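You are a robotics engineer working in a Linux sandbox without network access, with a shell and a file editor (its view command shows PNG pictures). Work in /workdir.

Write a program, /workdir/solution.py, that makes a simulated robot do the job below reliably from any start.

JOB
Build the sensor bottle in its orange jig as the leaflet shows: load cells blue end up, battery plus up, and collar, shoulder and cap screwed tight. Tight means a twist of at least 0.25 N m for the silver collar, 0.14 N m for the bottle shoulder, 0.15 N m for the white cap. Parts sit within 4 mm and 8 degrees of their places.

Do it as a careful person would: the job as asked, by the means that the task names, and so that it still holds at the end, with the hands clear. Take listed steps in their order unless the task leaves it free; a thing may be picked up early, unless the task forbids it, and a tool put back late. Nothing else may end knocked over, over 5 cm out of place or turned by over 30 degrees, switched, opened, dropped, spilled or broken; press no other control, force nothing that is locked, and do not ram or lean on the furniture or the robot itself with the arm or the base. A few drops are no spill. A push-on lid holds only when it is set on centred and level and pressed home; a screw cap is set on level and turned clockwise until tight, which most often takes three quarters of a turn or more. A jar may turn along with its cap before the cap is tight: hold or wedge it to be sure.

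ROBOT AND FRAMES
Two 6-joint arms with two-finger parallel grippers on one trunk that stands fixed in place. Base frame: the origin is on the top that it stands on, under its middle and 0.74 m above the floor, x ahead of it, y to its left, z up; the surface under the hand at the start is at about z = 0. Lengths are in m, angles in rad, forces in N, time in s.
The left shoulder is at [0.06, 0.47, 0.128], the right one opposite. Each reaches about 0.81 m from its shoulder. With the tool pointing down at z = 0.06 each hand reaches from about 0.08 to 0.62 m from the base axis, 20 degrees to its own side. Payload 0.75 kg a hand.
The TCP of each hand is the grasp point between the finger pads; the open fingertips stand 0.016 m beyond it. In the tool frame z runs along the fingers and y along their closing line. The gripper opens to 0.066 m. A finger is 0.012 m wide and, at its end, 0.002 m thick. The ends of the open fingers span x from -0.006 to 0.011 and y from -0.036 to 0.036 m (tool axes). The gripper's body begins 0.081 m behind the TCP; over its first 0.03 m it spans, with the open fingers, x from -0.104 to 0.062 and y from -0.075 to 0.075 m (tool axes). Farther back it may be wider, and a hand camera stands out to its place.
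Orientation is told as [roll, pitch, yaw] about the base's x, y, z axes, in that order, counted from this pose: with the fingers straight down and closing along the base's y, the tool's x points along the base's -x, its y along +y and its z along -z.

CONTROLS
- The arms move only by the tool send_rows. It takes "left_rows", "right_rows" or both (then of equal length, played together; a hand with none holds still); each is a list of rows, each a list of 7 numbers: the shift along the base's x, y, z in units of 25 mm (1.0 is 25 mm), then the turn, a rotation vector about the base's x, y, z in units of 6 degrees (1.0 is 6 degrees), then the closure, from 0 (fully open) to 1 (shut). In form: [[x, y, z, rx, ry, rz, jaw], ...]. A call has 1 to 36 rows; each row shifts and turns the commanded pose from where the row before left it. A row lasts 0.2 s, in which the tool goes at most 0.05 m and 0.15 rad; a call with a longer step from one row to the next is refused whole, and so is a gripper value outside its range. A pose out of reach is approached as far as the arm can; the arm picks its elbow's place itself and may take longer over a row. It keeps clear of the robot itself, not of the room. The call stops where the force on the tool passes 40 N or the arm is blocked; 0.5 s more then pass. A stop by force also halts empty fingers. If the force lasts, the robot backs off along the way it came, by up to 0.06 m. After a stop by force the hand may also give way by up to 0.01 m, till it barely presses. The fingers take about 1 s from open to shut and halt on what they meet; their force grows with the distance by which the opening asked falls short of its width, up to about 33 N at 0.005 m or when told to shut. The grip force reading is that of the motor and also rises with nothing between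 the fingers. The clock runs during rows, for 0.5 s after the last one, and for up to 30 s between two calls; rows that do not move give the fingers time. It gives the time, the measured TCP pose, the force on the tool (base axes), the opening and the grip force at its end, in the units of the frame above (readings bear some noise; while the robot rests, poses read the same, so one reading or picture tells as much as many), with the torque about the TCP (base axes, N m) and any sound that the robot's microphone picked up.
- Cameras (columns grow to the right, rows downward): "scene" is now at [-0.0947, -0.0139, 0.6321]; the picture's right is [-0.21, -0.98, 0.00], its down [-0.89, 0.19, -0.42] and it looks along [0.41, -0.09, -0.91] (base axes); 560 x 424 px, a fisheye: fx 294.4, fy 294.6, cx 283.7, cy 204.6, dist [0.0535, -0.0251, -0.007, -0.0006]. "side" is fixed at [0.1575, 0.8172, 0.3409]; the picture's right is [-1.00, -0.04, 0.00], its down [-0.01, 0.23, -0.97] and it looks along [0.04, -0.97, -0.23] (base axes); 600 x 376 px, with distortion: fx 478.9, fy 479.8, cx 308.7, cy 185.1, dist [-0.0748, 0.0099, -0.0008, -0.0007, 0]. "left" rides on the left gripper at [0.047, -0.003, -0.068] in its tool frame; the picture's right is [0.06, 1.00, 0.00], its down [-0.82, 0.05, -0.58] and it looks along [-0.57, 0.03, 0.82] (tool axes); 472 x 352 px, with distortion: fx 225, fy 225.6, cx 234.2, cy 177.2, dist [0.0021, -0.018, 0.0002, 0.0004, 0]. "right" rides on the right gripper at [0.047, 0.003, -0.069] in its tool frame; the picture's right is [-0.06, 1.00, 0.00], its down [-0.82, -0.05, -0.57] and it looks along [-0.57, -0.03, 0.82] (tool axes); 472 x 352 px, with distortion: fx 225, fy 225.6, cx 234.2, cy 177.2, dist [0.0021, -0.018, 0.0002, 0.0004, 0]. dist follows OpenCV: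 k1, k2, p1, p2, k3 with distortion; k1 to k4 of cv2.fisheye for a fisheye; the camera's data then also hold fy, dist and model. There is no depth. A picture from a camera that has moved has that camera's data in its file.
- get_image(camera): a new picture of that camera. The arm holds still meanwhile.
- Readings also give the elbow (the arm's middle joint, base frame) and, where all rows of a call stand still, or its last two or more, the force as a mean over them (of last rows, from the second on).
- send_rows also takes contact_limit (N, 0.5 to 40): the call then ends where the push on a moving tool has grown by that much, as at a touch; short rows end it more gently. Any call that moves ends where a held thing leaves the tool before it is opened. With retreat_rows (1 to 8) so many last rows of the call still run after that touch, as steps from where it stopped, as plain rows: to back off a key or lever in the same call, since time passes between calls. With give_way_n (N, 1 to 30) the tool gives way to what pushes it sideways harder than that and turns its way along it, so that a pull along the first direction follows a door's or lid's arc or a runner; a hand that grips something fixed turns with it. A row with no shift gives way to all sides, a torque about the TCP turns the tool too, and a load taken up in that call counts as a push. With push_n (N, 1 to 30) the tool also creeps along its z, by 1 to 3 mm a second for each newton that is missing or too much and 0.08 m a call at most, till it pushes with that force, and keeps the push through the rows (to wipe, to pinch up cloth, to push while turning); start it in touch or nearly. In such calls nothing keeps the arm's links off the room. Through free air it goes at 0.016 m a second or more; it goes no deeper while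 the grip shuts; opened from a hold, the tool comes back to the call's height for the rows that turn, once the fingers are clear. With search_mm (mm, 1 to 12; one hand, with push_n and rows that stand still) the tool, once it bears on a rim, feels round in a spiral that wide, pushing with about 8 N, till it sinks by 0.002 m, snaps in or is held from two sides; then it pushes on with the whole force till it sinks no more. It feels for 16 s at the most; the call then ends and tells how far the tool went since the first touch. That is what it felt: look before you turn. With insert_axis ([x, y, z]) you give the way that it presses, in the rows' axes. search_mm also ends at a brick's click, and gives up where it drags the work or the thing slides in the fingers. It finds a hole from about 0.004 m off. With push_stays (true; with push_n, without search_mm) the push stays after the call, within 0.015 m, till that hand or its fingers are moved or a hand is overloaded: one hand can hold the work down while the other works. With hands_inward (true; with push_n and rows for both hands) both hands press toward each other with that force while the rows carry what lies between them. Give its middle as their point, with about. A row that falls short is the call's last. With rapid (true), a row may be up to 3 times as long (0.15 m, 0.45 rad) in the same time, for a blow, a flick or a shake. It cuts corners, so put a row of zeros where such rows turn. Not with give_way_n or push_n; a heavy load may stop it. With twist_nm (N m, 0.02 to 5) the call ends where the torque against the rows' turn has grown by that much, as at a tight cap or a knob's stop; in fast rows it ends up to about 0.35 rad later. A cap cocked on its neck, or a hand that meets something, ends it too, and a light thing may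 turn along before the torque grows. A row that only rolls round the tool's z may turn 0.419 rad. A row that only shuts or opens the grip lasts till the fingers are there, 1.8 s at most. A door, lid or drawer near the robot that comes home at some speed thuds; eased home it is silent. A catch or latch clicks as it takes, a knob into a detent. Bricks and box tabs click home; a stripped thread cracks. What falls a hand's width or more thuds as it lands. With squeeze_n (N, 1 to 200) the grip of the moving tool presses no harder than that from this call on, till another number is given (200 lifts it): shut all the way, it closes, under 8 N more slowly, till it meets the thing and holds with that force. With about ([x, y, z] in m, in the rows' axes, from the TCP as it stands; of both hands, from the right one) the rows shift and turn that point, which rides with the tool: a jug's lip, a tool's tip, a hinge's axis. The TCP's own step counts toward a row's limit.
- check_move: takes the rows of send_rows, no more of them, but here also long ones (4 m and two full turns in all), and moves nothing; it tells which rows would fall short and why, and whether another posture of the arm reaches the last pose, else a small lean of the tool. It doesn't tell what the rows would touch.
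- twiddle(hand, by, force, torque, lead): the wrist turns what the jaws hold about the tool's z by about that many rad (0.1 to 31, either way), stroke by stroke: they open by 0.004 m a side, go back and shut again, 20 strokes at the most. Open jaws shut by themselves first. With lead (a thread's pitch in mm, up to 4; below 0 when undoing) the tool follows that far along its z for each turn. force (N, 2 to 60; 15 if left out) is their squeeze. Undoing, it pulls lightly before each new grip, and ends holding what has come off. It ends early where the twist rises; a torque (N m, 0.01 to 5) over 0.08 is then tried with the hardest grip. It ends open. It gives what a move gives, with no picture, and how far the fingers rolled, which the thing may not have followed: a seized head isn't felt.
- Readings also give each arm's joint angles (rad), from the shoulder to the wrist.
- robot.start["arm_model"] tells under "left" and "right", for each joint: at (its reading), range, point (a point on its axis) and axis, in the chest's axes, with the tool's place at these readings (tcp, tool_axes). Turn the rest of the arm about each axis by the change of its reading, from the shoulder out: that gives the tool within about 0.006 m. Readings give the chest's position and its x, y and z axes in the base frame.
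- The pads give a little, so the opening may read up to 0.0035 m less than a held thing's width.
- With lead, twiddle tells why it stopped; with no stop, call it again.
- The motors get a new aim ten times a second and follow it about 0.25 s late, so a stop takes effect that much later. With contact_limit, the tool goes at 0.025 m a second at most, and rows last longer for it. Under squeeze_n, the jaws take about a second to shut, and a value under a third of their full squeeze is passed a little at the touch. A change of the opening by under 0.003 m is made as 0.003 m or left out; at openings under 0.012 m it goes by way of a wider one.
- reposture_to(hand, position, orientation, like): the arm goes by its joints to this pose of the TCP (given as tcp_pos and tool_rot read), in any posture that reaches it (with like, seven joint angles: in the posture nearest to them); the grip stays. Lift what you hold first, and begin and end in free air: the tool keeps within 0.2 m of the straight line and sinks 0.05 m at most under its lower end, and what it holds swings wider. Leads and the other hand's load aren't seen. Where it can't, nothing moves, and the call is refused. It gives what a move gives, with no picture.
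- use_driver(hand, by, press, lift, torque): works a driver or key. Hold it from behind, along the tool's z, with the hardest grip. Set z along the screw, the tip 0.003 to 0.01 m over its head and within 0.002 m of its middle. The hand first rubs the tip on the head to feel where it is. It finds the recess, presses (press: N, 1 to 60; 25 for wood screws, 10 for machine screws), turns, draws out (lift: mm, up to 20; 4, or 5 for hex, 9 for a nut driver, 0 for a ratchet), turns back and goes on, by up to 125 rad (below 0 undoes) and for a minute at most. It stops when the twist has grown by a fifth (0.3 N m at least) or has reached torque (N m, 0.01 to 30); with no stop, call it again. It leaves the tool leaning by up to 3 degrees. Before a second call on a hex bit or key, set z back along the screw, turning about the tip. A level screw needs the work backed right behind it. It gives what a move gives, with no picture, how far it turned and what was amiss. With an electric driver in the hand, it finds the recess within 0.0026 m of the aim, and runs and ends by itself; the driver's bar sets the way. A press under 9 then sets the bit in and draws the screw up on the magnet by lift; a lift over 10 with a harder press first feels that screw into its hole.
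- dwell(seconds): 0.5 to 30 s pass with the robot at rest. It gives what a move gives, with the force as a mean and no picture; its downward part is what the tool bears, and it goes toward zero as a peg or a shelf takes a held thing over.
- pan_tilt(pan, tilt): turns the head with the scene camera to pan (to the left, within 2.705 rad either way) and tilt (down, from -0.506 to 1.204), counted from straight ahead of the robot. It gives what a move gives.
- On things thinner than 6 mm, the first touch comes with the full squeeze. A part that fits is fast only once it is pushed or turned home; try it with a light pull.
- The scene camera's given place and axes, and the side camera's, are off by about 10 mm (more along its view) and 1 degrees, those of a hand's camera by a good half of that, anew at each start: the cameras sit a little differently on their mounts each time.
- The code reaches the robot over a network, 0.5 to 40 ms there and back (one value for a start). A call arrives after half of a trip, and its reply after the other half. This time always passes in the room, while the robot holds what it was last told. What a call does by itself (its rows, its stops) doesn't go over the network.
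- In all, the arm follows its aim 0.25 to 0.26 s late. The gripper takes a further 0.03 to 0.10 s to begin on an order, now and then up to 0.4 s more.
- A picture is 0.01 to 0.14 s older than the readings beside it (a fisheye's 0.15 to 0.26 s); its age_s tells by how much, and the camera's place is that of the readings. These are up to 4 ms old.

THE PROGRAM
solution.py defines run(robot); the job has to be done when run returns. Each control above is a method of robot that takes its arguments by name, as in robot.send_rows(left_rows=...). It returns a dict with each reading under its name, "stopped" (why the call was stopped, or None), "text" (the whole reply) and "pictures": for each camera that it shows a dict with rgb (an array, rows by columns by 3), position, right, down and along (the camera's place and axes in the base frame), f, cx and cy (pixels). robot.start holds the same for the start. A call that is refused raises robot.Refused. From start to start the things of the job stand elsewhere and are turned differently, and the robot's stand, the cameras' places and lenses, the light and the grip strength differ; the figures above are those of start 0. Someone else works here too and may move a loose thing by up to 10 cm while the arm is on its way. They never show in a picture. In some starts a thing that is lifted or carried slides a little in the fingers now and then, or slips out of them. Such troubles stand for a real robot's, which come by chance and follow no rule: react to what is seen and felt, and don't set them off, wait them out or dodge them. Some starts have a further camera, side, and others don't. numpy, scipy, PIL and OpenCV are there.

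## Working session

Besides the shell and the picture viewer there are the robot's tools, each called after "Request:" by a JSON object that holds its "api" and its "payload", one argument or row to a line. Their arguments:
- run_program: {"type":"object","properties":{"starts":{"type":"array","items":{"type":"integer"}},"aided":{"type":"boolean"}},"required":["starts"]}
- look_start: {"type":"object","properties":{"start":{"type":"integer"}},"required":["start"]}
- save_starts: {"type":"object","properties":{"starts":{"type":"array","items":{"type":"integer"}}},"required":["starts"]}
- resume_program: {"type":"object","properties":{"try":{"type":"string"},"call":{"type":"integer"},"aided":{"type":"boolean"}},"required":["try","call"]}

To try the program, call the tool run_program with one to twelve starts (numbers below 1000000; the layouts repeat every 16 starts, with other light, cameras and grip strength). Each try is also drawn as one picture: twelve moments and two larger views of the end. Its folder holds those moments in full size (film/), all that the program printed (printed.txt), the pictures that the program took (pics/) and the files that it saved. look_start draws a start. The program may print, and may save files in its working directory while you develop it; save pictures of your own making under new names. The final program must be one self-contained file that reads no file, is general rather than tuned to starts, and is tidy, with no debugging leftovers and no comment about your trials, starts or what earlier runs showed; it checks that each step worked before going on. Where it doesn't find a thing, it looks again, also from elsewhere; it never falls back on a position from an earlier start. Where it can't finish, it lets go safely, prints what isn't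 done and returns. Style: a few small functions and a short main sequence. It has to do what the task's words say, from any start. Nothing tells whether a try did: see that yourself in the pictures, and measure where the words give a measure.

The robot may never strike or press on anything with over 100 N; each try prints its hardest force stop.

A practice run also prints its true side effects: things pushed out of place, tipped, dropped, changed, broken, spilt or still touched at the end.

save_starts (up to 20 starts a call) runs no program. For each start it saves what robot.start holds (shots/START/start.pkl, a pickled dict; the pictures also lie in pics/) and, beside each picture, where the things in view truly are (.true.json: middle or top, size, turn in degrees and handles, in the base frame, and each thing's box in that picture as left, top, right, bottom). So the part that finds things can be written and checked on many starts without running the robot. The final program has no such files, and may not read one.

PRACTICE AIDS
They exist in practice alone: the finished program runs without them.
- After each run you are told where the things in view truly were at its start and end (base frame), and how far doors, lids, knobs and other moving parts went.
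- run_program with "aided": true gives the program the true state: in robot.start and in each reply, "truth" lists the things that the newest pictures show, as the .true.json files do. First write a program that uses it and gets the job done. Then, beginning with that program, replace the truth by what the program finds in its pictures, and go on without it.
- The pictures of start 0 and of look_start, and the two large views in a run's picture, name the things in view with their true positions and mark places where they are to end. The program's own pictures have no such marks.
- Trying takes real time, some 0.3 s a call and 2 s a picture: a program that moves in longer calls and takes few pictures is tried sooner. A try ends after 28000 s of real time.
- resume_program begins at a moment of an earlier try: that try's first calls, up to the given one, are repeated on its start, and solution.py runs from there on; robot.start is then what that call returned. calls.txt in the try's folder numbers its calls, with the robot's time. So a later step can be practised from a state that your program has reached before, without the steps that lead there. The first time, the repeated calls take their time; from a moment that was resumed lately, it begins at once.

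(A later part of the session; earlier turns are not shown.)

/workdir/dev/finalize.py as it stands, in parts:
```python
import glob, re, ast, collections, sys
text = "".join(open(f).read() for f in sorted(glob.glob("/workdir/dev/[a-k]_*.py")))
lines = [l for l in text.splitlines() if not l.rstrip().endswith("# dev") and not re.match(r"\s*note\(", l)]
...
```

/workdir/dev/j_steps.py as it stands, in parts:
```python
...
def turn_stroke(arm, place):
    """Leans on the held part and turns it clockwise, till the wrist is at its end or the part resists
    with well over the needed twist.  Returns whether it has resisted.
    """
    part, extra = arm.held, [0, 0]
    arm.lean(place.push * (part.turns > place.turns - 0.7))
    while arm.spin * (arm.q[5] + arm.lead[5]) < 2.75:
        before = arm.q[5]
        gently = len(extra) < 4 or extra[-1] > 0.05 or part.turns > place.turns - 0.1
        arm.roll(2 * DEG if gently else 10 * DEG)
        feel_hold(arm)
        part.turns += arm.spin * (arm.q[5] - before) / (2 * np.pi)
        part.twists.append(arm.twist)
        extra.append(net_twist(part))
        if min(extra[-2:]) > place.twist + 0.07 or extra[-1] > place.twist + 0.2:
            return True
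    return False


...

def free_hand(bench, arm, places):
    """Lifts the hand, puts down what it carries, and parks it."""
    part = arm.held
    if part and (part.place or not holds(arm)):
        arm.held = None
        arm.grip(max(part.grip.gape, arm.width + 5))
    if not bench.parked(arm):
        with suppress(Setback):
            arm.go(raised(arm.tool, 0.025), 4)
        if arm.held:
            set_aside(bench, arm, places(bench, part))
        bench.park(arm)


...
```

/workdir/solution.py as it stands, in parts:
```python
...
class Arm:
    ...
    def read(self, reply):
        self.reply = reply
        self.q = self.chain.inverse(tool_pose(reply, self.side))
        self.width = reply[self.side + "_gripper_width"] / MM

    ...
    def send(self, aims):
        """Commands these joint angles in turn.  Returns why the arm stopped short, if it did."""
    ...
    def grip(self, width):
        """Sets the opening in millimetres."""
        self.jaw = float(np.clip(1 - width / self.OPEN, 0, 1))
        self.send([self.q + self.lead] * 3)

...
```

```bash
cd /workdir; grep -v "step h" runs/093_start107/log.txt | cut -c1-320 | head -60
```

```text
 758 spot collar [[ 0.6  0.5 -0.6] mm [-0.5  0.3 -0.1] deg] 0.99/368
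 769 lowered [[-0.5  0.5  1.4] mm [-0.2 -0.2 -0.4] deg]
 770 gripped 51.00
 771 lean 5.90 145.20
 772 lean 7.00 145.07
 773 lean 9.80 144.95
 774 lean 12.10 144.73
 775 lean 14.40 144.31
 776 lean 15.10 142.38
 777 lean 16.80 141.36
 862 stroke collar 3.363 14 12 10 10 11 8 17 12 10 13 10 11 9 11 14 14 13 13 12 12 11 11 10 11 14 14 19 22 24 16 15 19 22 21 22 15 18 16 15 15 15 15 10 15 16 20 16 16 14 15 15 14 15 13 16 15 16 18 18 14 12 15 14 17 17 15 16 15 16 19 15 14 14 15 15 18 17 15 14 14 17 43 35 55 76
 873 spot collar [[-0.7 -1.2  0.3] mm [-0.7  0.6  0. ] deg] 0.95/385
 885 lowered [[ 0.  -0.4 -0.4] mm [ 0.7  0.1 -0.8] deg]
 886 gripped 50.80
 887 lean 4.70 143.56
 888 lean 6.20 143.44
 889 lean 8.30 143.33
 890 lean 10.30 143.20
 891 lean 13.20 143.09
 892 lean 15.00 142.46
 893 lean 15.50 139.63
 895 stroke collar 3.370 50 51
 904 TIGHT collar turns 3.37 [([0.255, -0.02, 0.131], 179.0, 0)] [([0.255, -0.02, 0.066], -91.0, 0)]
 907 spot collar [[-0.6 -1.   0.5] mm [-0.7  0.4  0.1] deg] 0.99/384
 910 lowered [[-0.   0.2 -0.3] mm [ 0.5 -0.5  0.1] deg]
 911 gripped 50.80
 912 lean 4.40 144.20
 913 lean 7.00 144.19
 914 lean 9.90 143.98
 915 lean 11.80 143.86
 916 lean 13.90 143.74
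 917 lean 13.10 142.11
 918 lean 15.20 139.99
 920 stroke collar 3.378 54 59
 931 spot collar [[-0.3 -0.9  0.6] mm [-0.7  0.4  0.1] deg] 0.96/379
 934 lowered [[-0.6  0.5 -0.4] mm [ 0.6 -0.5 -0.1] deg]
 935 gripped 51.00
 936 lean 2.50 146.31
 937 lean 6.40 145.48
 938 lean 8.40 145.25
 939 lean 11.60 145.23
 940 lean 12.80 144.91
 941 lean 15.00 144.09
 943 stroke collar 3.386 51 56
 950 TIGHT collar turns 3.39 [([0.255, -0.02, 0.131], 178.0, 0)] [([0.255, -0.02, 0.066], -91.0, 0)]
```

```bash
cd /workdir/dev; python - <<'E'
def sub(f, a, b):
    s = open(f).read(); assert s.count(a) == 1, (f, a, s.count(a)); open(f, "w").write(s.replace(a, b))
sub("j_steps.py", "part.turns > place.turns - 0.7))", "part.turns > place.turns - 1))")
import glob
f = [f for f in glob.glob("[a-k]_*.py") if "def free_hand" in open(f).read()][0]
sub(f, '''        arm.held = None
        arm.grip(max(part.grip.gape, arm.width + 5))
''', '''        arm.held = None
        arm.send([arm.q])
        arm.grip(max(part.grip.gape, arm.width + 5))
''')
sub(f, '''"""Lifts the hand, puts down what it carries, and parks it."""''', '''"""Stops pressing, lifts the hand, puts down what it carries, and parks it."""''')
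E
python finalize.py; cp ../solution.py old/final_v4.py; python -m py_compile ../solution.py; diff old/final_v3.py ../solution.py; grep -n "log(" ../solution.py
```

```text
never read: ['run', '__init__', '_']
1688 lines; long: []
longest: [(32, 'outline'), (30, 'lower'), (26, 'candidates'), (24, 'best_grasp'), (20, 'slide_into_place'), (20, 'route'), (20, 'refine'), (19, 'tighten')]
['log(']
743a744,750
>     def lean(self, force):
>         """Leans down on what the hand holds: lightly, and then on till it presses by so many newtons more."""
>         push = []
>         while not push or push[-1] < push[0] + force and len(push) < 7:
>             self.send([self.lead + self.joints(raised(self.tool, -4 * MM))])
>             push.append(self.reply[self.side + "_force"][2])
> 
932c939,940
<     way of the gate.  It is let go the drop above its rest.  On a thread, it needs the twist to be tight.
---
>     way of the gate.  It is let go the drop above its rest.  On a thread, it needs the twist to be tight;
>     where it rubs on the parts under it, a push keeps it from sticking short of the thread's end.
935c943
<     def __init__(self, T, depth=0.025, holder=None, way_out=Z * 0.012, drop=0, margin=0.008, thread=(0, 0, 0)):
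---
>     def __init__(self, T, depth=0.025, holder=None, way_out=Z * 0.012, drop=0, margin=0.008, thread=(0, 0, 0, 0)):
937c945
<         self.twist, self.turns, self.sink = thread
---
>         self.twist, self.turns, self.sink, self.push = thread
1507,1509c1515,1517
< def turn_stroke(arm, place):
<     """Leans lightly on the held part and turns it clockwise, till the wrist is at its end or the part
<     resists with well over the needed twist.  Returns whether it has resisted.
---
> def net_twist(part):
>     """The last twist on the part, less the friction of wrist and thread, which is the median twist."""
>     return part.twists[-1] - np.median([0.12] * 5 + part.twists)
1511c1519,1522
<     The median of all its twist readings is the friction of wrist and thread.
---
> 
> def turn_stroke(arm, place):
>     """Leans on the held part and turns it clockwise, till the wrist is at its end or the part resists
>     with well over the needed twist.  Returns whether it has resisted.
1514c1525
<     arm.send([arm.lead + arm.joints(raised(arm.tool, -4 * MM))])
---
>     arm.lean(place.push * (part.turns > place.turns - 1))
1522c1533
<         extra.append(arm.twist - np.median([0.12] * 5 + part.twists))
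---
>         extra.append(net_twist(part))
1554a1566
>     print(f"The {part.kind} is tight: {net_twist(part):.2f} N m after {part.turns:.2f} turns.")
1569c1581
<     """Lifts the hand, puts down what it carries, and parks it."""
---
>     """Stops pressing, lifts the hand, puts down what it carries, and parks it."""
1572a1585
>         arm.send([arm.q])
1638c1651
<     ("collar", 0.1225, 0.016, "frame", dict(thread=(0.25, 3, 0.005))),
---
>     ("collar", 0.1225, 0.016, "frame", dict(thread=(0.25, 3, 0.005, 11))),
1641c1654
<     ("shoulder", 0.1295, 0.0375, "collar", dict(thread=(0.14, 2, 0.006), way_out=Z * 0.004)),
---
>     ("shoulder", 0.1295, 0.0375, "collar", dict(thread=(0.14, 2, 0.006, 0), way_out=Z * 0.004)),
1643c1656
<     ("cap", 0.1967, 0.006, "shoulder", dict(thread=(0.15, 2, 0.006))),
---
>     ("cap", 0.1967, 0.006, "shoulder", dict(thread=(0.15, 2, 0.006, 0))),
172:    return np.stack([0.25 * np.log(total), (r - g) / total, (r + g - 2 * b) / total / 1.7], -1)
```

Request:
{"api": "run_program", "payload": {
  "starts": [148,149,150,151,152,153,154,155,156,157,158,159]
}}

```text
start 148: the program ran to its end; ended at 1905 s after 1663 calls; force stops 0; side effects: none; picture: runs/094_start148/film.png
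truly, at the start (base frame, m): load cell middle [0.275, 0.227, 0.038], turned 0.0 degrees; black grip pad middle [0.331, 0.227, 0.051], turned 180.0 degrees; load cell middle [0.275, 0.172, 0.038], turned 0.0 degrees; black grip pad middle [0.331, 0.172, 0.051], turned 180.0 degrees; load cell middle [0.275, 0.117, 0.038], turned 0.0 degrees; black grip pad middle [0.331, 0.117, 0.051], turned 180.0 degrees; load cell middle [0.275, 0.062, 0.038], turned 0.0 degrees; black grip pad middle [0.331, 0.062, 0.051], turned 180.0 degrees; brass weight middle [0.37, -0.175, 0.062], turned -90.0 degrees; purple sensor board middle [0.109, -0.338, 0.007], turned 53.0 degrees; yellow battery middle [0.117, -0.083, 0.011], turned -64.0 degrees; teal light ring middle [0.426, -0.006, 0.005], turned 146.0 degrees; silver collar middle [0.191, -0.06, 0.015], turned 159.0 degrees; bottle shoulder middle [0.255, -0.333, 0.025], turned -92.0 degrees; white cap middle [0.162, -0.141, 0.009], turned -161.0 degrees; bottle frame middle [0.305, -0.07, 0.066], turned -90.0 degrees
truly, at the end (base frame, m): load cell middle [0.288, -0.07, 0.058], turned -1.0 degrees; black grip pad middle [0.305, -0.044, 0.072], turned 88.0 degrees; load cell middle [0.306, -0.054, 0.058], turned -91.0 degrees; black grip pad middle [0.33, -0.071, 0.072], turned -2.0 degrees; load cell middle [0.321, -0.071, 0.058], turned 179.0 degrees; black grip pad middle [0.279, -0.069, 0.072], turned 179.0 degrees; load cell middle [0.305, -0.087, 0.058], turned 89.0 degrees; black grip pad middle [0.304, -0.096, 0.072], turned -92.0 degrees; brass weight middle [0.305, -0.07, 0.082], turned -61.0 degrees; purple sensor board middle [0.305, -0.069, 0.147], turned 142.0 degrees; yellow battery middle [0.305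, -0.069, 0.153], turned -105.0 degrees; teal light ring middle [0.305, -0.07, 0.185], turned 145.0 degrees; silver collar middle [0.305, -0.07, 0.131], turned -30.0 degrees; bottle shoulder middle [0.305, -0.07, 0.162], turned -67.0 degrees; white cap middle [0.305, -0.07, 0.198], turned 119.0 degrees; oscilloscope scale knob middle [0.559, -0.595, 0.115], turned to 0.0 degrees (shut 0.0, open 270.0)
truly, parts that move: oscilloscope scale knob turns from 0 (shut) to 270 (open) degrees: 0 at the start, 0 to 0 on the way, 0 at the end
The collar is tight: 0.43 N m after 3.37 turns.
The shoulder is tight: 0.38 N m after 2.00 turns.
The cap is tight: 0.38 N m after 2.21 turns.

start 149: the program ran to its end; ended at 1783 s after 1529 calls; force stops 0; side effects: none; picture: runs/094_start149/film.png
truly, at the start (base frame, m): load cell middle [0.225, 0.227, 0.038], turned 0.0 degrees; black grip pad middle [0.281, 0.227, 0.051], turned 180.0 degrees; load cell middle [0.225, 0.172, 0.038], turned 0.0 degrees; black grip pad middle [0.281, 0.172, 0.051], turned 180.0 degrees; load cell middle [0.225, 0.117, 0.038], turned 0.0 degrees; black grip pad middle [0.281, 0.117, 0.051], turned 180.0 degrees; load cell middle [0.225, 0.062, 0.038], turned 0.0 degrees; black grip pad middle [0.281, 0.062, 0.051], turned 180.0 degrees; brass weight middle [0.32, -0.175, 0.062], turned -90.0 degrees; purple sensor board middle [0.137, -0.079, 0.007], turned -81.0 degrees; yellow battery middle [0.273, -0.333, 0.011], turned -31.0 degrees; teal light ring middle [0.181, -0.358, 0.005], turned -13.0 degrees; silver collar middle [0.381, 0.089, 0.015], turned -173.0 degrees; bottle shoulder middle [0.233, -0.234, 0.025], turned -112.0 degrees; white cap middle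 [0.148, -0.213, 0.009], turned 43.0 degrees; bottle frame middle [0.255, -0.07, 0.066], turned -90.0 degrees
truly, at the end (base frame, m): load cell middle [0.238, -0.07, 0.058], turned -1.0 degrees; black grip pad middle [0.281, -0.071, 0.072], turned -1.0 degrees; load cell middle [0.255, -0.054, 0.058], turned -91.0 degrees; black grip pad middle [0.229, -0.07, 0.072], turned 178.0 degrees; load cell middle [0.271, -0.07, 0.058], turned 179.0 degrees; black grip pad middle [0.255, -0.096, 0.072], turned -91.0 degrees; load cell middle [0.255, -0.087, 0.058], turned 89.0 degrees; black grip pad middle [0.255, -0.045, 0.072], turned 88.0 degrees; brass weight middle [0.255, -0.07, 0.082], turned -62.0 degrees; purple sensor board middle [0.255, -0.07, 0.147], turned -156.0 degrees; yellow battery middle [0.256, -0.07, 0.153], turned -17.0 degrees; teal light ring middle [0.254, -0.07, 0.185], turned -134.0 degrees; silver collar middle [0.255, -0.07, 0.131], turned 45.0 degrees; bottle shoulder middle [0.255, -0.07, 0.162], turned -51.0 degrees; white cap middle [0.255, -0.07, 0.198], turned 9.0 degrees; oscilloscope scale knob middle [0.509, -0.595, 0.115], turned to 0.0 degrees (shut 0.0, open 270.0)
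truly, parts that move: oscilloscope scale knob turns from 0 (shut) to 270 (open) degrees: 0 at the start, 0 to 0 on the way, 0 at the end
The collar is tight: 0.48 N m after 3.32 turns.
The shoulder is tight: 0.28 N m after 2.01 turns.
The cap is tight: 0.37 N m after 2.08 turns.

start 150: the program ran to its end; ended at 1766 s after 1556 calls; force stops 0; side effects: none; picture: runs/094_start150/film.png
truly, at the start (base frame, m): load cell middle [0.225, 0.227, 0.038], turned 0.0 degrees; black grip pad middle [0.281, 0.227, 0.051], turned 180.0 degrees; load cell middle [0.225, 0.172, 0.038], turned 0.0 degrees; black grip pad middle [0.281, 0.172, 0.051], turned 180.0 degrees; load cell middle [0.225, 0.117, 0.038], turned 0.0 degrees; black grip pad middle [0.281, 0.117, 0.051], turned 180.0 degrees; load cell middle [0.225, 0.062, 0.038], turned 0.0 degrees; black grip pad middle [0.281, 0.062, 0.051], turned 180.0 degrees; brass weight middle [0.32, -0.175, 0.062], turned -90.0 degrees; purple sensor board middle [0.345, -0.49, 0.007], turned 62.0 degrees; yellow battery middle [0.296, -0.358, 0.011], turned -135.0 degrees; teal light ring middle [0.455, -0.25, 0.005], turned 172.0 degrees; silver collar middle [0.18, -0.173, 0.015], turned -57.0 degrees; bottle shoulder middle [0.332, 0.025, 0.025], turned 109.0 degrees; white cap middle [0.154, -0.094, 0.009], turned -97.0 degrees; bottle leaflet middle [0.513, 0.06, 0.133], turned -91.0 degrees
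truly, at the end (base frame, m): load cell middle [0.238, -0.07, 0.058], turned -1.0 degrees; black grip pad middle [0.281, -0.071, 0.072], turned -1.0 degrees; load cell middle [0.255, -0.054, 0.058], turned -91.0 degrees; black grip pad middle [0.23, -0.069, 0.072], turned 178.0 degrees; load cell middle [0.271, -0.07, 0.058], turned 179.0 degrees; black grip pad middle [0.255, -0.096, 0.072], turned -92.0 degrees; load cell middle [0.255, -0.087, 0.058], turned 89.0 degrees; black grip pad middle [0.256, -0.045, 0.072], turned 88.0 degrees; brass weight middle [0.255, -0.071, 0.082], turned -67.0 degrees; purple sensor board middle [0.256, -0.07, 0.147], turned 138.0 degrees; yellow battery middle [0.256, -0.07, 0.153], turned -118.0 degrees; teal light ring middle [0.255, -0.07, 0.185], turned -99.0 degrees; silver collar middle [0.255, -0.07, 0.131], turned 157.0 degrees; bottle shoulder middle [0.255, -0.07, 0.162], turned -18.0 degrees; white cap middle [0.255, -0.07, 0.198], turned -105.0 degrees; oscilloscope scale knob middle [0.509, -0.595, 0.115], turned to 0.0 degrees (shut 0.0, open 270.0)
truly, parts that move: oscilloscope scale knob turns from 0 (shut) to 270 (open) degrees: 0 at the start, 0 to 0 on the way, 0 at the end; oscilloscope level knob turns from 0 (shut) to 270 (open) degrees: 0 at the start, 0 to 0 on the way, 0 at the end
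The collar is tight: 0.42 N m after 3.36 turns.
The shoulder is tight: 0.27 N m after 2.03 turns.
The cap is tight: 0.35 N m after 2.03 turns.

start 151: the program ran to its end; ended at 1785 s after 1548 calls; force stops 0; side effects: none; picture: runs/094_start151/film.png
truly, at the start (base frame, m): load cell middle [0.225, 0.277, 0.038], turned 0.0 degrees; black grip pad middle [0.281, 0.277, 0.051], turned 180.0 degrees; load cell middle [0.225, 0.222, 0.038], turned 0.0 degrees; black grip pad middle [0.281, 0.222, 0.051], turned 180.0 degrees; load cell middle [0.225, 0.167, 0.038], turned 0.0 degrees; black grip pad middle [0.281, 0.167, 0.051], turned 180.0 degrees; load cell middle [0.225, 0.112, 0.038], turned 0.0 degrees; black grip pad middle [0.281, 0.112, 0.051], turned 180.0 degrees; brass weight middle [0.32, -0.125, 0.062], turned -90.0 degrees; purple sensor board middle [0.219, -0.235, 0.007], turned 66.0 degrees; yellow battery middle [0.422, -0.139, 0.011], turned 110.0 degrees; teal light ring middle [0.144, -0.025, 0.005], turned -167.0 degrees; silver collar middle [0.136, -0.19, 0.015], turned -176.0 degrees; bottle shoulder middle [0.418, 0.066, 0.025], turned 44.0 degrees; white cap middle [0.431, -0.277, 0.009], turned -141.0 degrees; bottle frame middle [0.255, -0.02, 0.066], turned -90.0 degrees
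truly, at the end (base frame, m): load cell middle [0.271, -0.02, 0.058], turned -1.0 degrees; black grip pad middle [0.28, -0.021, 0.072], turned -2.0 degrees; load cell middle [0.238, -0.02, 0.058], turned -1.0 degrees; black grip pad middle [0.255, 0.005, 0.072], turned 87.0 degrees; load cell middle [0.255, -0.004, 0.058], turned -91.0 degrees; black grip pad middle [0.229, -0.02, 0.072], turned 178.0 degrees; load cell middle [0.255, -0.037, 0.058], turned 89.0 degrees; black grip pad middle [0.254, -0.046, 0.072], turned -91.0 degrees; brass weight middle [0.254, -0.02, 0.082], turned -75.0 degrees; purple sensor board middle [0.255, -0.02, 0.147], turned 81.0 degrees; yellow battery middle [0.256, -0.019, 0.153], turned 110.0 degrees; teal light ring middle [0.255, -0.02, 0.185], turned 117.0 degrees; silver collar middle [0.255, -0.02, 0.131], turned 73.0 degrees; bottle shoulder middle [0.255, -0.02, 0.162], turned 175.0 degrees; white cap middle [0.255, -0.02, 0.198], turned -176.0 degrees; oscilloscope scale knob middle [0.509, -0.545, 0.115], turned to 0.0 degrees (shut 0.0, open 270.0)
truly, parts that move: oscilloscope scale knob turns from 0 (shut) to 270 (open) degrees: 0 at the start, 0 to 0 on the way, 0 at the end; oscilloscope power button slides from 0 (shut) to 2 (open) mm: -0 at the start, -0 to -0 on the way, -0 at the end
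The collar is tight: 0.47 N m after 3.34 turns.
The shoulder is tight: 0.34 N m after 2.00 turns.
The cap is tight: 0.37 N m after 2.22 turns.

start 152: the program ran to its end; ended at 1861 s after 1601 calls; force stops 0; side effects: none; picture: runs/094_start152/film.png
truly, at the start (base frame, m): load cell middle [0.275, 0.227, 0.038], turned 0.0 degrees; black grip pad middle [0.331, 0.227, 0.051], turned 180.0 degrees; load cell middle [0.275, 0.172, 0.038], turned 0.0 degrees; black grip pad middle [0.331, 0.172, 0.051], turned 180.0 degrees; load cell middle [0.275, 0.117, 0.038], turned 0.0 degrees; black grip pad middle [0.331, 0.117, 0.051], turned 180.0 degrees; load cell middle [0.275, 0.062, 0.038], turned 0.0 degrees; black grip pad middle [0.331, 0.062, 0.051], turned 180.0 degrees; brass weight middle [0.37, -0.175, 0.062], turned -90.0 degrees; purple sensor board middle [0.459, -0.254, 0.007], turned -36.0 degrees; yellow battery middle [0.153, -0.043, 0.011], turned 17.0 degrees; teal light ring middle [0.458, -0.331, 0.005], turned 71.0 degrees; silver collar middle [0.175, 0.032, 0.015], turned 97.0 degrees; bottle shoulder middle [0.406, -0.055, 0.025], turned -163.0 degrees; white cap middle [0.258, -0.284, 0.009], turned -164.0 degrees; bottle frame middle [0.305, -0.07, 0.066], turned -90.0 degrees
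truly, at the end (base frame, m): load cell middle [0.289, -0.07, 0.058], turned 0.0 degrees; black grip pad middle [0.305, -0.045, 0.072], turned 89.0 degrees; load cell middle [0.305, -0.054, 0.058], turned -90.0 degrees; black grip pad middle [0.331, -0.07, 0.072], turned -1.0 degrees; load cell middle [0.322, -0.07, 0.058], turned 180.0 degrees; black grip pad middle [0.279, -0.07, 0.072], turned 180.0 degrees; load cell middle [0.305, -0.087, 0.058], turned 90.0 degrees; black grip pad middle [0.305, -0.096, 0.072], turned -91.0 degrees; brass weight middle [0.305, -0.071, 0.082], turned -61.0 degrees; yellow battery middle [0.305, -0.071, 0.153], turned -24.0 degrees; teal light ring middle [0.305, -0.07, 0.185], turned 99.0 degrees; silver collar middle [0.305, -0.07, 0.131], turned -29.0 degrees; bottle shoulder middle [0.305, -0.07, 0.162], turned 41.0 degrees; white cap middle [0.305, -0.07, 0.198], turned -158.0 degrees; oscilloscope scale knob middle [0.559, -0.595, 0.115], turned to 0.0 degrees (shut 0.0, open 270.0); oscilloscope time knob middle [0.553, -0.636, 0.115], turned to 0.0 degrees (shut 0.0, open 270.0)
truly, parts that move: oscilloscope scale knob turns from 0 (shut) to 270 (open) degrees: 0 at the start, 0 to 0 on the way, 0 at the end; oscilloscope power button slides from 0 (shut) to 2 (open) mm: -0 at the start, -0 to -0 on the way, -0 at the end; oscilloscope time knob turns from 0 (shut) to 270 (open) degrees: 0 at the start, 0 to 0 on the way, 0 at the end
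The collar is tight: 0.42 N m after 3.41 turns.
The shoulder is tight: 0.22 N m after 2.01 turns.
The cap is tight: 0.38 N m after 2.11 turns.

start 153: the program ran to its end; ended at 2004 s after 1878 calls; force stops 0; side effects: none; picture: runs/094_start153/film.png
truly, at the start (base frame, m): load cell middle [0.175, 0.277, 0.038], turned 0.0 degrees; black grip pad middle [0.231, 0.277, 0.051], turned 180.0 degrees; load cell middle [0.175, 0.222, 0.038], turned 0.0 degrees; black grip pad middle [0.231, 0.222, 0.051], turned 180.0 degrees; load cell middle [0.175, 0.167, 0.038], turned 0.0 degrees; black grip pad middle [0.231, 0.167, 0.051], turned 180.0 degrees; load cell middle [0.175, 0.112, 0.038], turned 0.0 degrees; black grip pad middle [0.231, 0.112, 0.051], turned 180.0 degrees; brass weight middle [0.27, -0.125, 0.062], turned -90.0 degrees; purple sensor board middle [0.195, -0.3, 0.007], turned 27.0 degrees; yellow battery middle [0.319, -0.228, 0.011], turned -30.0 degrees; teal light ring middle [0.397, -0.22, 0.005], turned -94.0 degrees; silver collar middle [0.101, -0.257, 0.015], turned 41.0 degrees; bottle shoulder middle [0.082, -0.089, 0.025], turned 86.0 degrees; white cap middle [0.332, -0.064, 0.009], turned -165.0 degrees; bottle frame middle [0.205, -0.02, 0.066], turned -90.0 degrees
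truly, at the end (base frame, m): load cell middle [0.221, -0.02, 0.058], turned -1.0 degrees; black grip pad middle [0.231, -0.02, 0.072], turned -1.0 degrees; load cell middle [0.205, -0.003, 0.058], turned -91.0 degrees; black grip pad middle [0.205, 0.006, 0.072], turned 89.0 degrees; load cell middle [0.189, -0.02, 0.058], turned 0.0 degrees; black grip pad middle [0.179, -0.02, 0.072], turned 179.0 degrees; load cell middle [0.205, -0.036, 0.058], turned 89.0 degrees; black grip pad middle [0.204, -0.046, 0.072], turned -91.0 degrees; brass weight middle [0.205, -0.02, 0.082], turned -72.0 degrees; purple sensor board middle [0.205, -0.02, 0.147], turned 60.0 degrees; yellow battery middle [0.204, -0.019, 0.153], turned -30.0 degrees; teal light ring middle [0.205, -0.02, 0.185], turned -117.0 degrees; silver collar middle [0.205, -0.02, 0.131], turned -39.0 degrees; bottle shoulder middle [0.205, -0.02, 0.162], turned 80.0 degrees; white cap middle [0.205, -0.02, 0.198], turned -132.0 degrees; oscilloscope scale knob middle [0.459, -0.545, 0.115], turned to 0.0 degrees (shut 0.0, open 270.0)
truly, parts that move: oscilloscope scale knob turns from 0 (shut) to 270 (open) degrees: 0 at the start, 0 to 0 on the way, 0 at the end; oscilloscope power button slides from 0 (shut) to 2 (open) mm: -0 at the start, -0 to -0 on the way, -0 at the end
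The collar is tight: 0.46 N m after 3.35 turns.
The shoulder is tight: 0.25 N m after 2.00 turns.
The cap is tight: 0.36 N m after 2.04 turns.

start 154: the program ran to its end; ended at 1789 s after 1615 calls; force stops 0; side effects: none; picture: runs/094_start154/film.png
truly, at the start (base frame, m): load cell middle [0.275, 0.327, 0.038], turned 0.0 degrees; black grip pad middle [0.331, 0.327, 0.051], turned 180.0 degrees; load cell middle [0.275, 0.272, 0.038], turned 0.0 degrees; black grip pad middle [0.331, 0.272, 0.051], turned 180.0 degrees; load cell middle [0.275, 0.217, 0.038], turned 0.0 degrees; black grip pad middle [0.331, 0.217, 0.051], turned 180.0 degrees; load cell middle [0.275, 0.162, 0.038], turned 0.0 degrees; black grip pad middle [0.331, 0.162, 0.051], turned 180.0 degrees; brass weight middle [0.37, -0.075, 0.062], turned -90.0 degrees; purple sensor board middle [0.336, -0.184, 0.007], turned 43.0 degrees; yellow battery middle [0.463, -0.047, 0.011], turned 69.0 degrees; teal light ring middle [0.179, -0.153, 0.005], turned 24.0 degrees; silver collar middle [0.148, -0.011, 0.015], turned 15.0 degrees; bottle shoulder middle [0.457, 0.066, 0.025], turned 10.0 degrees; white cap middle [0.427, -0.128, 0.009], turned -178.0 degrees; bottle frame middle [0.305, 0.03, 0.066], turned -90.0 degrees
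truly, at the end (base frame, m): load cell middle [0.305, 0.013, 0.058], turned -91.0 degrees; black grip pad middle [0.331, 0.029, 0.072], turned -2.0 degrees; load cell middle [0.289, 0.03, 0.058], turned -1.0 degrees; black grip pad middle [0.306, 0.055, 0.072], turned 88.0 degrees; load cell middle [0.322, 0.029, 0.058], turned -1.0 degrees; black grip pad middle [0.305, 0.004, 0.072], turned -93.0 degrees; load cell middle [0.305, 0.046, 0.058], turned -91.0 degrees; black grip pad middle [0.279, 0.03, 0.072], turned 178.0 degrees; brass weight middle [0.305, 0.029, 0.082], turned -66.0 degrees; purple sensor board middle [0.305, 0.029, 0.147], turned 71.0 degrees; yellow battery middle [0.305, 0.029, 0.153], turned 69.0 degrees; teal light ring middle [0.305, 0.029, 0.185], turned 39.0 degrees; silver collar middle [0.305, 0.03, 0.131], turned -82.0 degrees; bottle shoulder middle [0.305, 0.03, 0.162], turned 102.0 degrees; white cap middle [0.305, 0.03, 0.198], turned -174.0 degrees; oscilloscope scale knob middle [0.559, -0.495, 0.115], turned to 0.0 degrees (shut 0.0, open 270.0)
truly, parts that move: oscilloscope scale knob turns from 0 (shut) to 270 (open) degrees: 0 at the start, 0 to 0 on the way, 0 at the end
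The collar is tight: 0.42 N m after 3.35 turns.
The shoulder is tight: 0.23 N m after 2.02 turns.
The cap is tight: 0.44 N m after 2.10 turns.

start 155: the program ran to its end; ended at 1854 s after 1648 calls; force stops 0; side effects: none; picture: runs/094_start155/film.png
truly, at the start (base frame, m): load cell middle [0.225, 0.277, 0.038], turned 0.0 degrees; black grip pad middle [0.281, 0.277, 0.051], turned 180.0 degrees; load cell middle [0.225, 0.222, 0.038], turned 0.0 degrees; black grip pad middle [0.281, 0.222, 0.051], turned 180.0 degrees; load cell middle [0.225, 0.167, 0.038], turned 0.0 degrees; black grip pad middle [0.281, 0.167, 0.051], turned 180.0 degrees; load cell middle [0.225, 0.112, 0.038], turned 0.0 degrees; black grip pad middle [0.281, 0.112, 0.051], turned 180.0 degrees; brass weight middle [0.32, -0.125, 0.062], turned -90.0 degrees; purple sensor board middle [0.329, -0.352, 0.007], turned -30.0 degrees; yellow battery middle [0.419, -0.192, 0.011], turned -85.0 degrees; teal light ring middle [0.308, -0.27, 0.005], turned 10.0 degrees; silver collar middle [0.389, -0.056, 0.015], turned -80.0 degrees; bottle shoulder middle [0.154, -0.055, 0.025], turned 12.0 degrees; white cap middle [0.233, -0.416, 0.009], turned -82.0 degrees; bottle frame middle [0.255, -0.02, 0.066], turned -90.0 degrees
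truly, at the end (base frame, m): load cell middle [0.271, -0.02, 0.058], turned 0.0 degrees; black grip pad middle [0.28, -0.02, 0.072], turned -1.0 degrees; load cell middle [0.255, -0.003, 0.058], turned -90.0 degrees; black grip pad middle [0.255, 0.006, 0.072], turned 89.0 degrees; load cell middle [0.238, -0.02, 0.058], turned 0.0 degrees; black grip pad middle [0.229, -0.02, 0.072], turned 179.0 degrees; load cell middle [0.255, -0.036, 0.058], turned 90.0 degrees; black grip pad middle [0.255, -0.046, 0.072], turned -90.0 degrees; brass weight middle [0.254, -0.02, 0.082], turned -75.0 degrees; purple sensor board middle [0.255, -0.019, 0.147], turned 6.0 degrees; teal light ring middle [0.255, -0.02, 0.185], turned 35.0 degrees; silver collar middle [0.255, -0.02, 0.131], turned -178.0 degrees; bottle shoulder middle [0.255, -0.02, 0.162], turned 6.0 degrees; white cap middle [0.255, -0.02, 0.198], turned -160.0 degrees; oscilloscope scale knob middle [0.509, -0.545, 0.115], turned to 0.0 degrees (shut 0.0, open 270.0); oscilloscope time knob middle [0.503, -0.586, 0.115], turned to 0.0 degrees (shut 0.0, open 270.0)
truly, parts that move: oscilloscope scale knob turns from 0 (shut) to 270 (open) degrees: 0 at the start, 0 to 0 on the way, 0 at the end; oscilloscope power button slides from 0 (shut) to 2 (open) mm: -0 at the start, -0 to -0 on the way, -0 at the end; oscilloscope level knob turns from 0 (shut) to 270 (open) degrees: 0 at the start, 0 to 0 on the way, 0 at the end; oscilloscope time knob turns from 0 (shut) to 270 (open) degrees: 0 at the start, 0 to 0 on the way, 0 at the end
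The collar is tight: 0.55 N m after 3.35 turns.
The shoulder is tight: 0.23 N m after 2.00 turns.
The cap is tight: 0.38 N m after 2.10 turns.

start 156: the program ran to its end; ended at 620 s after 192 calls; force stops 0; side effects: none; picture: runs/094_start156/film.png
truly, at the start (base frame, m): load cell middle [0.225, 0.328, 0.038], turned 0.0 degrees; black grip pad middle [0.281, 0.327, 0.051], turned 180.0 degrees; load cell middle [0.225, 0.273, 0.038], turned 0.0 degrees; black grip pad middle [0.281, 0.272, 0.051], turned 180.0 degrees; load cell middle [0.225, 0.218, 0.038], turned 0.0 degrees; black grip pad middle [0.281, 0.217, 0.051], turned 180.0 degrees; load cell middle [0.225, 0.163, 0.038], turned 0.0 degrees; black grip pad middle [0.281, 0.162, 0.051], turned 180.0 degrees; brass weight middle [0.32, -0.075, 0.062], turned -90.0 degrees; purple sensor board middle [0.291, -0.162, 0.007], turned -94.0 degrees; yellow battery middle [0.202, -0.102, 0.011], turned -147.0 degrees; teal light ring middle [0.24, -0.33, 0.005], turned 12.0 degrees; silver collar middle [0.113, 0.148, 0.015], turned 52.0 degrees; bottle shoulder middle [0.097, -0.017, 0.025], turned 130.0 degrees; white cap middle [0.15, -0.156, 0.009], turned -171.0 degrees; oscilloscope scale knob middle [0.509, -0.495, 0.115], turned to 0.0 degrees (shut 0.0, open 270.0)
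truly, at the end (base frame, m): load cell middle [0.225, 0.328, 0.038], turned 0.0 degrees; black grip pad middle [0.281, 0.327, 0.051], turned 180.0 degrees; load cell middle [0.225, 0.273, 0.038], turned 0.0 degrees; black grip pad middle [0.281, 0.272, 0.051], turned 180.0 degrees; load cell middle [0.225, 0.218, 0.038], turned 0.0 degrees; black grip pad middle [0.281, 0.217, 0.051], turned 180.0 degrees; load cell middle [0.225, 0.163, 0.038], turned 0.0 degrees; black grip pad middle [0.281, 0.162, 0.051], turned 180.0 degrees; brass weight middle [0.059, 0.013, 0.007], turned -2.0 degrees; purple sensor board middle [0.291, -0.162, 0.007], turned -94.0 degrees; yellow battery middle [0.202, -0.102, 0.011], turned -147.0 degrees; teal light ring middle [0.24, -0.33, 0.005], turned 12.0 degrees; silver collar middle [0.113, 0.148, 0.015], turned 52.0 degrees; bottle shoulder middle [0.148, -0.035, 0.025], turned 63.0 degrees; white cap middle [0.15, -0.156, 0.009], turned -171.0 degrees; oscilloscope scale knob middle [0.509, -0.495, 0.115], turned to 0.0 degrees (shut 0.0, open 270.0)
truly, parts that move: oscilloscope scale knob turns from 0 (shut) to 270 (open) degrees: 0 at the start, 0 to 0 on the way, 0 at the end
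Stopped, as the weight is lost.  Not done: weight, cell, pad, collar, board, battery, shoulder, ring, cap.

start 157: the program ran to its end; ended at 1871 s after 1657 calls; force stops 0; side effects: none; picture: runs/094_start157/film.png
truly, at the start (base frame, m): load cell middle [0.225, 0.277, 0.038], turned 0.0 degrees; black grip pad middle [0.281, 0.277, 0.051], turned 180.0 degrees; load cell middle [0.225, 0.222, 0.038], turned 0.0 degrees; black grip pad middle [0.281, 0.222, 0.051], turned 180.0 degrees; load cell middle [0.225, 0.167, 0.038], turned 0.0 degrees; black grip pad middle [0.281, 0.167, 0.051], turned 180.0 degrees; load cell middle [0.225, 0.112, 0.038], turned 0.0 degrees; black grip pad middle [0.281, 0.112, 0.051], turned 180.0 degrees; brass weight middle [0.32, -0.125, 0.062], turned -90.0 degrees; purple sensor board middle [0.438, -0.371, 0.007], turned -126.0 degrees; yellow battery middle [0.16, 0.022, 0.011], turned -5.0 degrees; teal light ring middle [0.37, -0.064, 0.005], turned 116.0 degrees; silver collar middle [0.377, 0.038, 0.015], turned -53.0 degrees; bottle shoulder middle [0.17, -0.107, 0.025], turned 25.0 degrees; white cap middle [0.257, -0.143, 0.009], turned -19.0 degrees; bottle frame middle [0.255, -0.02, 0.066], turned -90.0 degrees
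truly, at the end (base frame, m): load cell middle [0.272, -0.021, 0.058], turned 0.0 degrees; black grip pad middle [0.281, -0.021, 0.072], turned -2.0 degrees; load cell middle [0.239, -0.021, 0.058], turned 0.0 degrees; black grip pad middle [0.256, 0.005, 0.072], turned 89.0 degrees; load cell middle [0.256, -0.004, 0.058], turned -90.0 degrees; black grip pad middle [0.23, -0.02, 0.072], turned 179.0 degrees; load cell middle [0.256, -0.037, 0.058], turned 90.0 degrees; black grip pad middle [0.255, -0.046, 0.072], turned -90.0 degrees; brass weight middle [0.255, -0.021, 0.082], turned -55.0 degrees; purple sensor board middle [0.256, -0.02, 0.147], turned -119.0 degrees; yellow battery middle [0.256, -0.02, 0.153], turned 16.0 degrees; teal light ring middle [0.256, -0.019, 0.185], turned 162.0 degrees; silver collar middle [0.255, -0.02, 0.131], turned 170.0 degrees; bottle shoulder middle [0.255, -0.02, 0.162], turned 113.0 degrees; white cap middle [0.255, -0.02, 0.198], turned 78.0 degrees; oscilloscope scale knob middle [0.509, -0.545, 0.115], turned to 0.0 degrees (shut 0.0, open 270.0)
truly, parts that move: oscilloscope scale knob turns from 0 (shut) to 270 (open) degrees: 0 at the start, 0 to 0 on the way, 0 at the end
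The collar is tight: 0.69 N m after 3.40 turns.
The shoulder is tight: 0.31 N m after 2.03 turns.
The cap is tight: 0.26 N m after 2.07 turns.

start 158: the program ran to its end; ended at 1770 s after 1499 calls; force stops 0; side effects: none; picture: runs/094_start158/film.png
truly, at the start (base frame, m): load cell middle [0.125, 0.277, 0.038], turned 0.0 degrees; black grip pad middle [0.181, 0.277, 0.051], turned 180.0 degrees; load cell middle [0.125, 0.222, 0.038], turned 0.0 degrees; black grip pad middle [0.181, 0.222, 0.051], turned 180.0 degrees; load cell middle [0.125, 0.167, 0.038], turned 0.0 degrees; black grip pad middle [0.181, 0.167, 0.051], turned 180.0 degrees; load cell middle [0.125, 0.112, 0.038], turned 0.0 degrees; black grip pad middle [0.181, 0.112, 0.051], turned 180.0 degrees; brass weight middle [0.22, -0.125, 0.062], turned -90.0 degrees; purple sensor board middle [0.124, -0.317, 0.007], turned 20.0 degrees; yellow battery middle [-0.003, -0.129, 0.011], turned 165.0 degrees; teal light ring middle [0.284, -0.254, 0.005], turned -75.0 degrees; silver collar middle [0.313, 0.062, 0.015], turned 108.0 degrees; bottle shoulder middle [-0.073, -0.176, 0.025], turned -41.0 degrees; white cap middle [-0.064, -0.322, 0.009], turned -86.0 degrees; bottle frame middle [0.155, -0.02, 0.066], turned -90.0 degrees
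truly, at the end (base frame, m): load cell middle [0.155, -0.037, 0.058], turned -91.0 degrees; black grip pad middle [0.181, -0.021, 0.072], turned -3.0 degrees; load cell middle [0.139, -0.02, 0.058], turned -1.0 degrees; black grip pad middle [0.154, -0.046, 0.072], turned -93.0 degrees; load cell middle [0.171, -0.02, 0.058], turned 179.0 degrees; black grip pad middle [0.155, 0.006, 0.072], turned 89.0 degrees; load cell middle [0.155, -0.004, 0.058], turned -91.0 degrees; black grip pad middle [0.129, -0.019, 0.072], turned 179.0 degrees; brass weight middle [0.155, -0.02, 0.082], turned -78.0 degrees; purple sensor board middle [0.155, -0.02, 0.147], turned -100.0 degrees; yellow battery middle [0.155, -0.02, 0.153], turned 154.0 degrees; teal light ring middle [0.156, -0.02, 0.185], turned -45.0 degrees; silver collar middle [0.155, -0.02, 0.131], turned -20.0 degrees; bottle shoulder middle [0.155, -0.02, 0.162], turned -81.0 degrees; white cap middle [0.155, -0.02, 0.198], turned -139.0 degrees; oscilloscope scale knob middle [0.409, -0.545, 0.115], turned to 0.0 degrees (shut 0.0, open 270.0)
truly, parts that move: oscilloscope scale knob turns from 0 (shut) to 270 (open) degrees: 0 at the start, 0 to 0 on the way, 0 at the end; oscilloscope power button slides from 0 (shut) to 2 (open) mm: -0 at the start, -0 to -0 on the way, -0 at the end
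The collar is tight: 0.36 N m after 3.33 turns.
The shoulder is tight: 0.36 N m after 2.00 turns.
The cap is tight: 0.25 N m after 2.08 turns.

start 159: the program ran to its end; ended at 1722 s after 1519 calls; force stops 0; side effects: none; picture: runs/094_start159/film.png
truly, at the start (base frame, m): load cell middle [0.175, 0.328, 0.038], turned 0.0 degrees; black grip pad middle [0.231, 0.327, 0.051], turned 180.0 degrees; load cell middle [0.175, 0.273, 0.038], turned 0.0 degrees; black grip pad middle [0.231, 0.272, 0.051], turned 180.0 degrees; load cell middle [0.175, 0.218, 0.038], turned 0.0 degrees; black grip pad middle [0.231, 0.217, 0.051], turned 180.0 degrees; load cell middle [0.175, 0.163, 0.038], turned 0.0 degrees; black grip pad middle [0.231, 0.162, 0.051], turned 180.0 degrees; brass weight middle [0.27, -0.075, 0.062], turned -90.0 degrees; purple sensor board middle [0.056, -0.319, 0.007], turned 96.0 degrees; yellow battery middle [0.364, -0.153, 0.011], turned -69.0 degrees; teal light ring middle [0.253, -0.319, 0.005], turned 147.0 degrees; silver collar middle [0.122, -0.106, 0.015], turned -143.0 degrees; bottle shoulder middle [-0.057, -0.153, 0.025], turned 114.0 degrees; white cap middle [0.108, 0.038, 0.009], turned -142.0 degrees; oscilloscope scale knob middle [0.459, -0.495, 0.115], turned to 0.0 degrees (shut 0.0, open 270.0)
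truly, at the end (base frame, m): load cell middle [0.205, 0.014, 0.058], turned -91.0 degrees; black grip pad middle [0.231, 0.029, 0.072], turned -2.0 degrees; load cell middle [0.222, 0.03, 0.058], turned 179.0 degrees; black grip pad middle [0.204, 0.004, 0.072], turned -93.0 degrees; load cell middle [0.205, 0.046, 0.058], turned -91.0 degrees; black grip pad middle [0.179, 0.031, 0.072], turned 179.0 degrees; load cell middle [0.189, 0.03, 0.058], turned -1.0 degrees; black grip pad middle [0.205, 0.056, 0.072], turned 88.0 degrees; brass weight middle [0.205, 0.03, 0.082], turned -82.0 degrees; purple sensor board middle [0.205, 0.031, 0.147], turned -58.0 degrees; yellow battery middle [0.205, 0.031, 0.153], turned -116.0 degrees; teal light ring middle [0.205, 0.03, 0.185], turned 145.0 degrees; silver collar middle [0.205, 0.03, 0.131], turned 79.0 degrees; bottle shoulder middle [0.205, 0.03, 0.162], turned -61.0 degrees; white cap middle [0.205, 0.03, 0.198], turned -136.0 degrees; oscilloscope scale knob middle [0.459, -0.495, 0.115], turned to 0.0 degrees (shut 0.0, open 270.0)
truly, parts that move: oscilloscope scale knob turns from 0 (shut) to 270 (open) degrees: 0 at the start, 0 to 0 on the way, 0 at the end; oscilloscope level knob turns from 0 (shut) to 270 (open) degrees: 0 at the start, 0 to 0 on the way, 0 at the end
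The collar is tight: 0.46 N m after 3.41 turns.
The shoulder is tight: 0.22 N m after 2.00 turns.
The cap is tight: 0.28 N m after 2.08 turns.
```

```bash
cd /workdir; cmp solution.py dev/old/final_v4.py && echo same; ls runs/094_start156 runs/094_start156/pics | head -80; cat runs/094_start156/printed.txt; wc solution.py
```

```text
same
runs/094_start156:
calls.txt
film
film.png
pics
printed.txt
solution.py

runs/094_start156/pics:
000_left.json
000_left.png
000_right.json
000_right.png
000_scene.json
000_scene.png
000_side.json
000_side.png
008_scene.json
008_scene.png
011_left.json
011_left.png
014_left.json
014_left.png
018_left.json
018_left.png
022_left.json
022_left.png
025_left.json
025_left.png
030_right.json
030_right.png
033_right.json
033_right.png
035_right.json
035_right.png
039_right.json
039_right.png
042_right.json
042_right.png
048_right.json
048_right.png
052_right.json
052_right.png
071_left.json
071_left.png
074_left.json
074_left.png
078_right.json
078_right.png
080_right.json
080_right.png
084_left.json
084_left.png
087_left.json
087_left.png
091_right.json
091_right.png
093_right.json
093_right.png
097_left.json
097_left.png
099_left.json
099_left.png
103_right.json
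103_right.png
105_right.json
105_right.png
109_left.json
109_left.png
111_left.json
111_left.png
115_right.json
115_right.png
117_right.json
117_right.png
121_left.json
121_left.png
123_left.json
123_left.png
127_right.json
Stopped, as the weight is lost.  Not done: weight, cell, pad, collar, board, battery, shoulder, ring, cap.
 1688  9944 76404 solution.py
```

View /workdir/runs/094_start156/film.png

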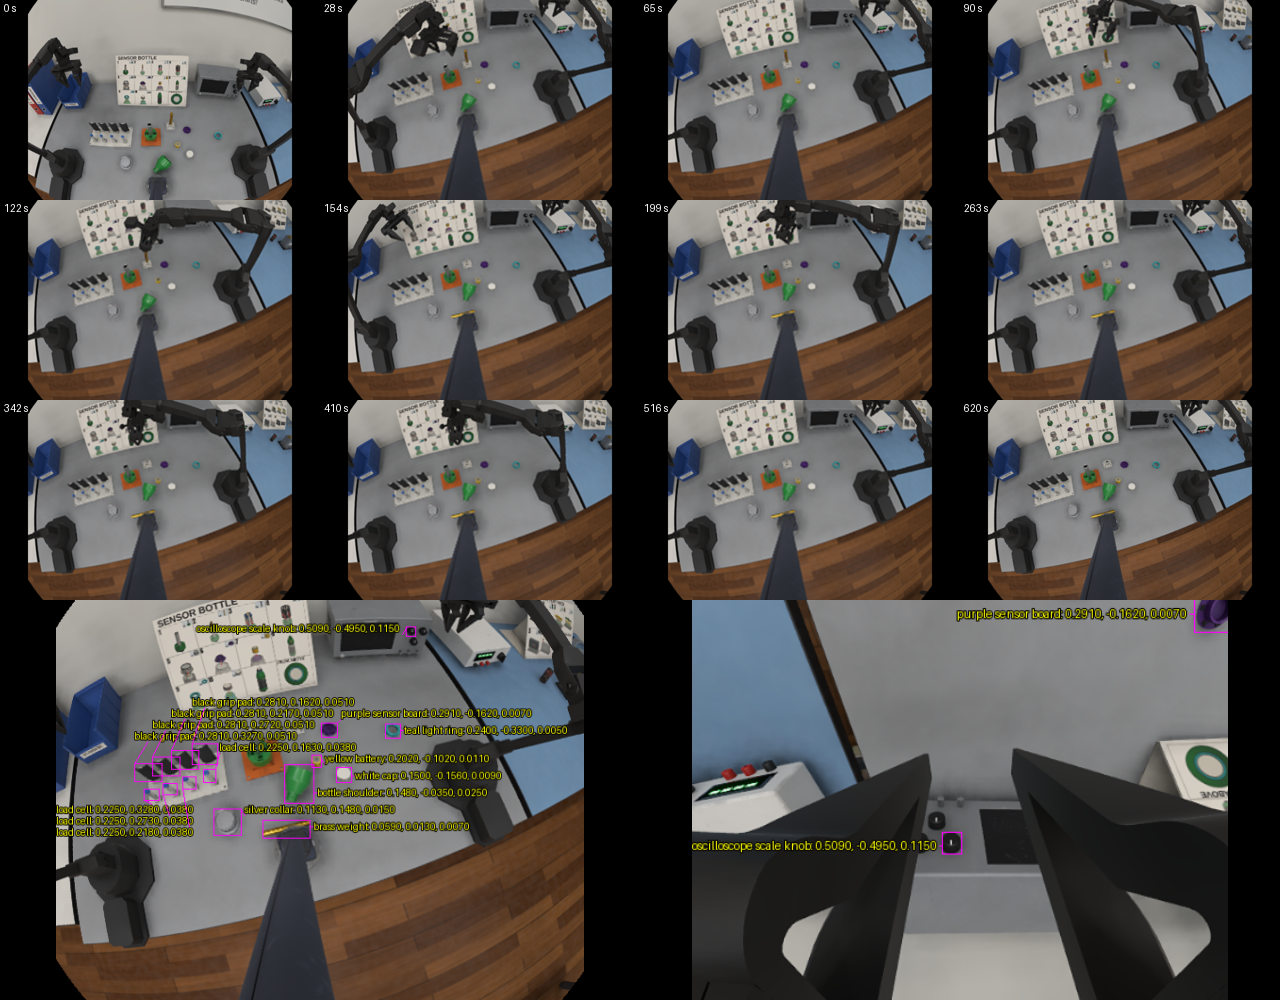

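```bash
cd /workdir; sed -n 46,76p runs/094_start156/calls.txt | cut -c1-330; ls runs/094_start156/film
```

```text
46 129.9 s send_rows
47 130.9 s send_rows
48 134.1 s send_rows
49 134.8 s send_rows
50 136.3 s send_rows
51 137.7 s send_rows
52 143.8 s send_rows
53 148.9 s send_rows
54 148.9 s get_image
55 154.4 s send_rows
56 154.4 s get_image
57 161.1 s send_rows
58 166.5 s send_rows
59 166.5 s get_image
60 170.3 s send_rows
61 170.3 s get_image
62 176.6 s send_rows
63 182.7 s send_rows
64 182.7 s get_image
65 187.9 s send_rows
66 187.9 s get_image
67 194.5 s send_rows
68 199.4 s send_rows
69 199.4 s get_image
70 206.7 s send_rows
71 206.7 s get_image
72 212.0 s send_rows
73 217.1 s send_rows
74 217.1 s get_image
75 222.5 s send_rows
76 222.5 s get_image
00_0s.png
01_28s.png
02_65s.png
03_90s.png
04_122s.png
05_154s.png
06_199s.png
07_263s.png
08_342s.png
09_410s.png
10_516s.png
11_620s.png
```

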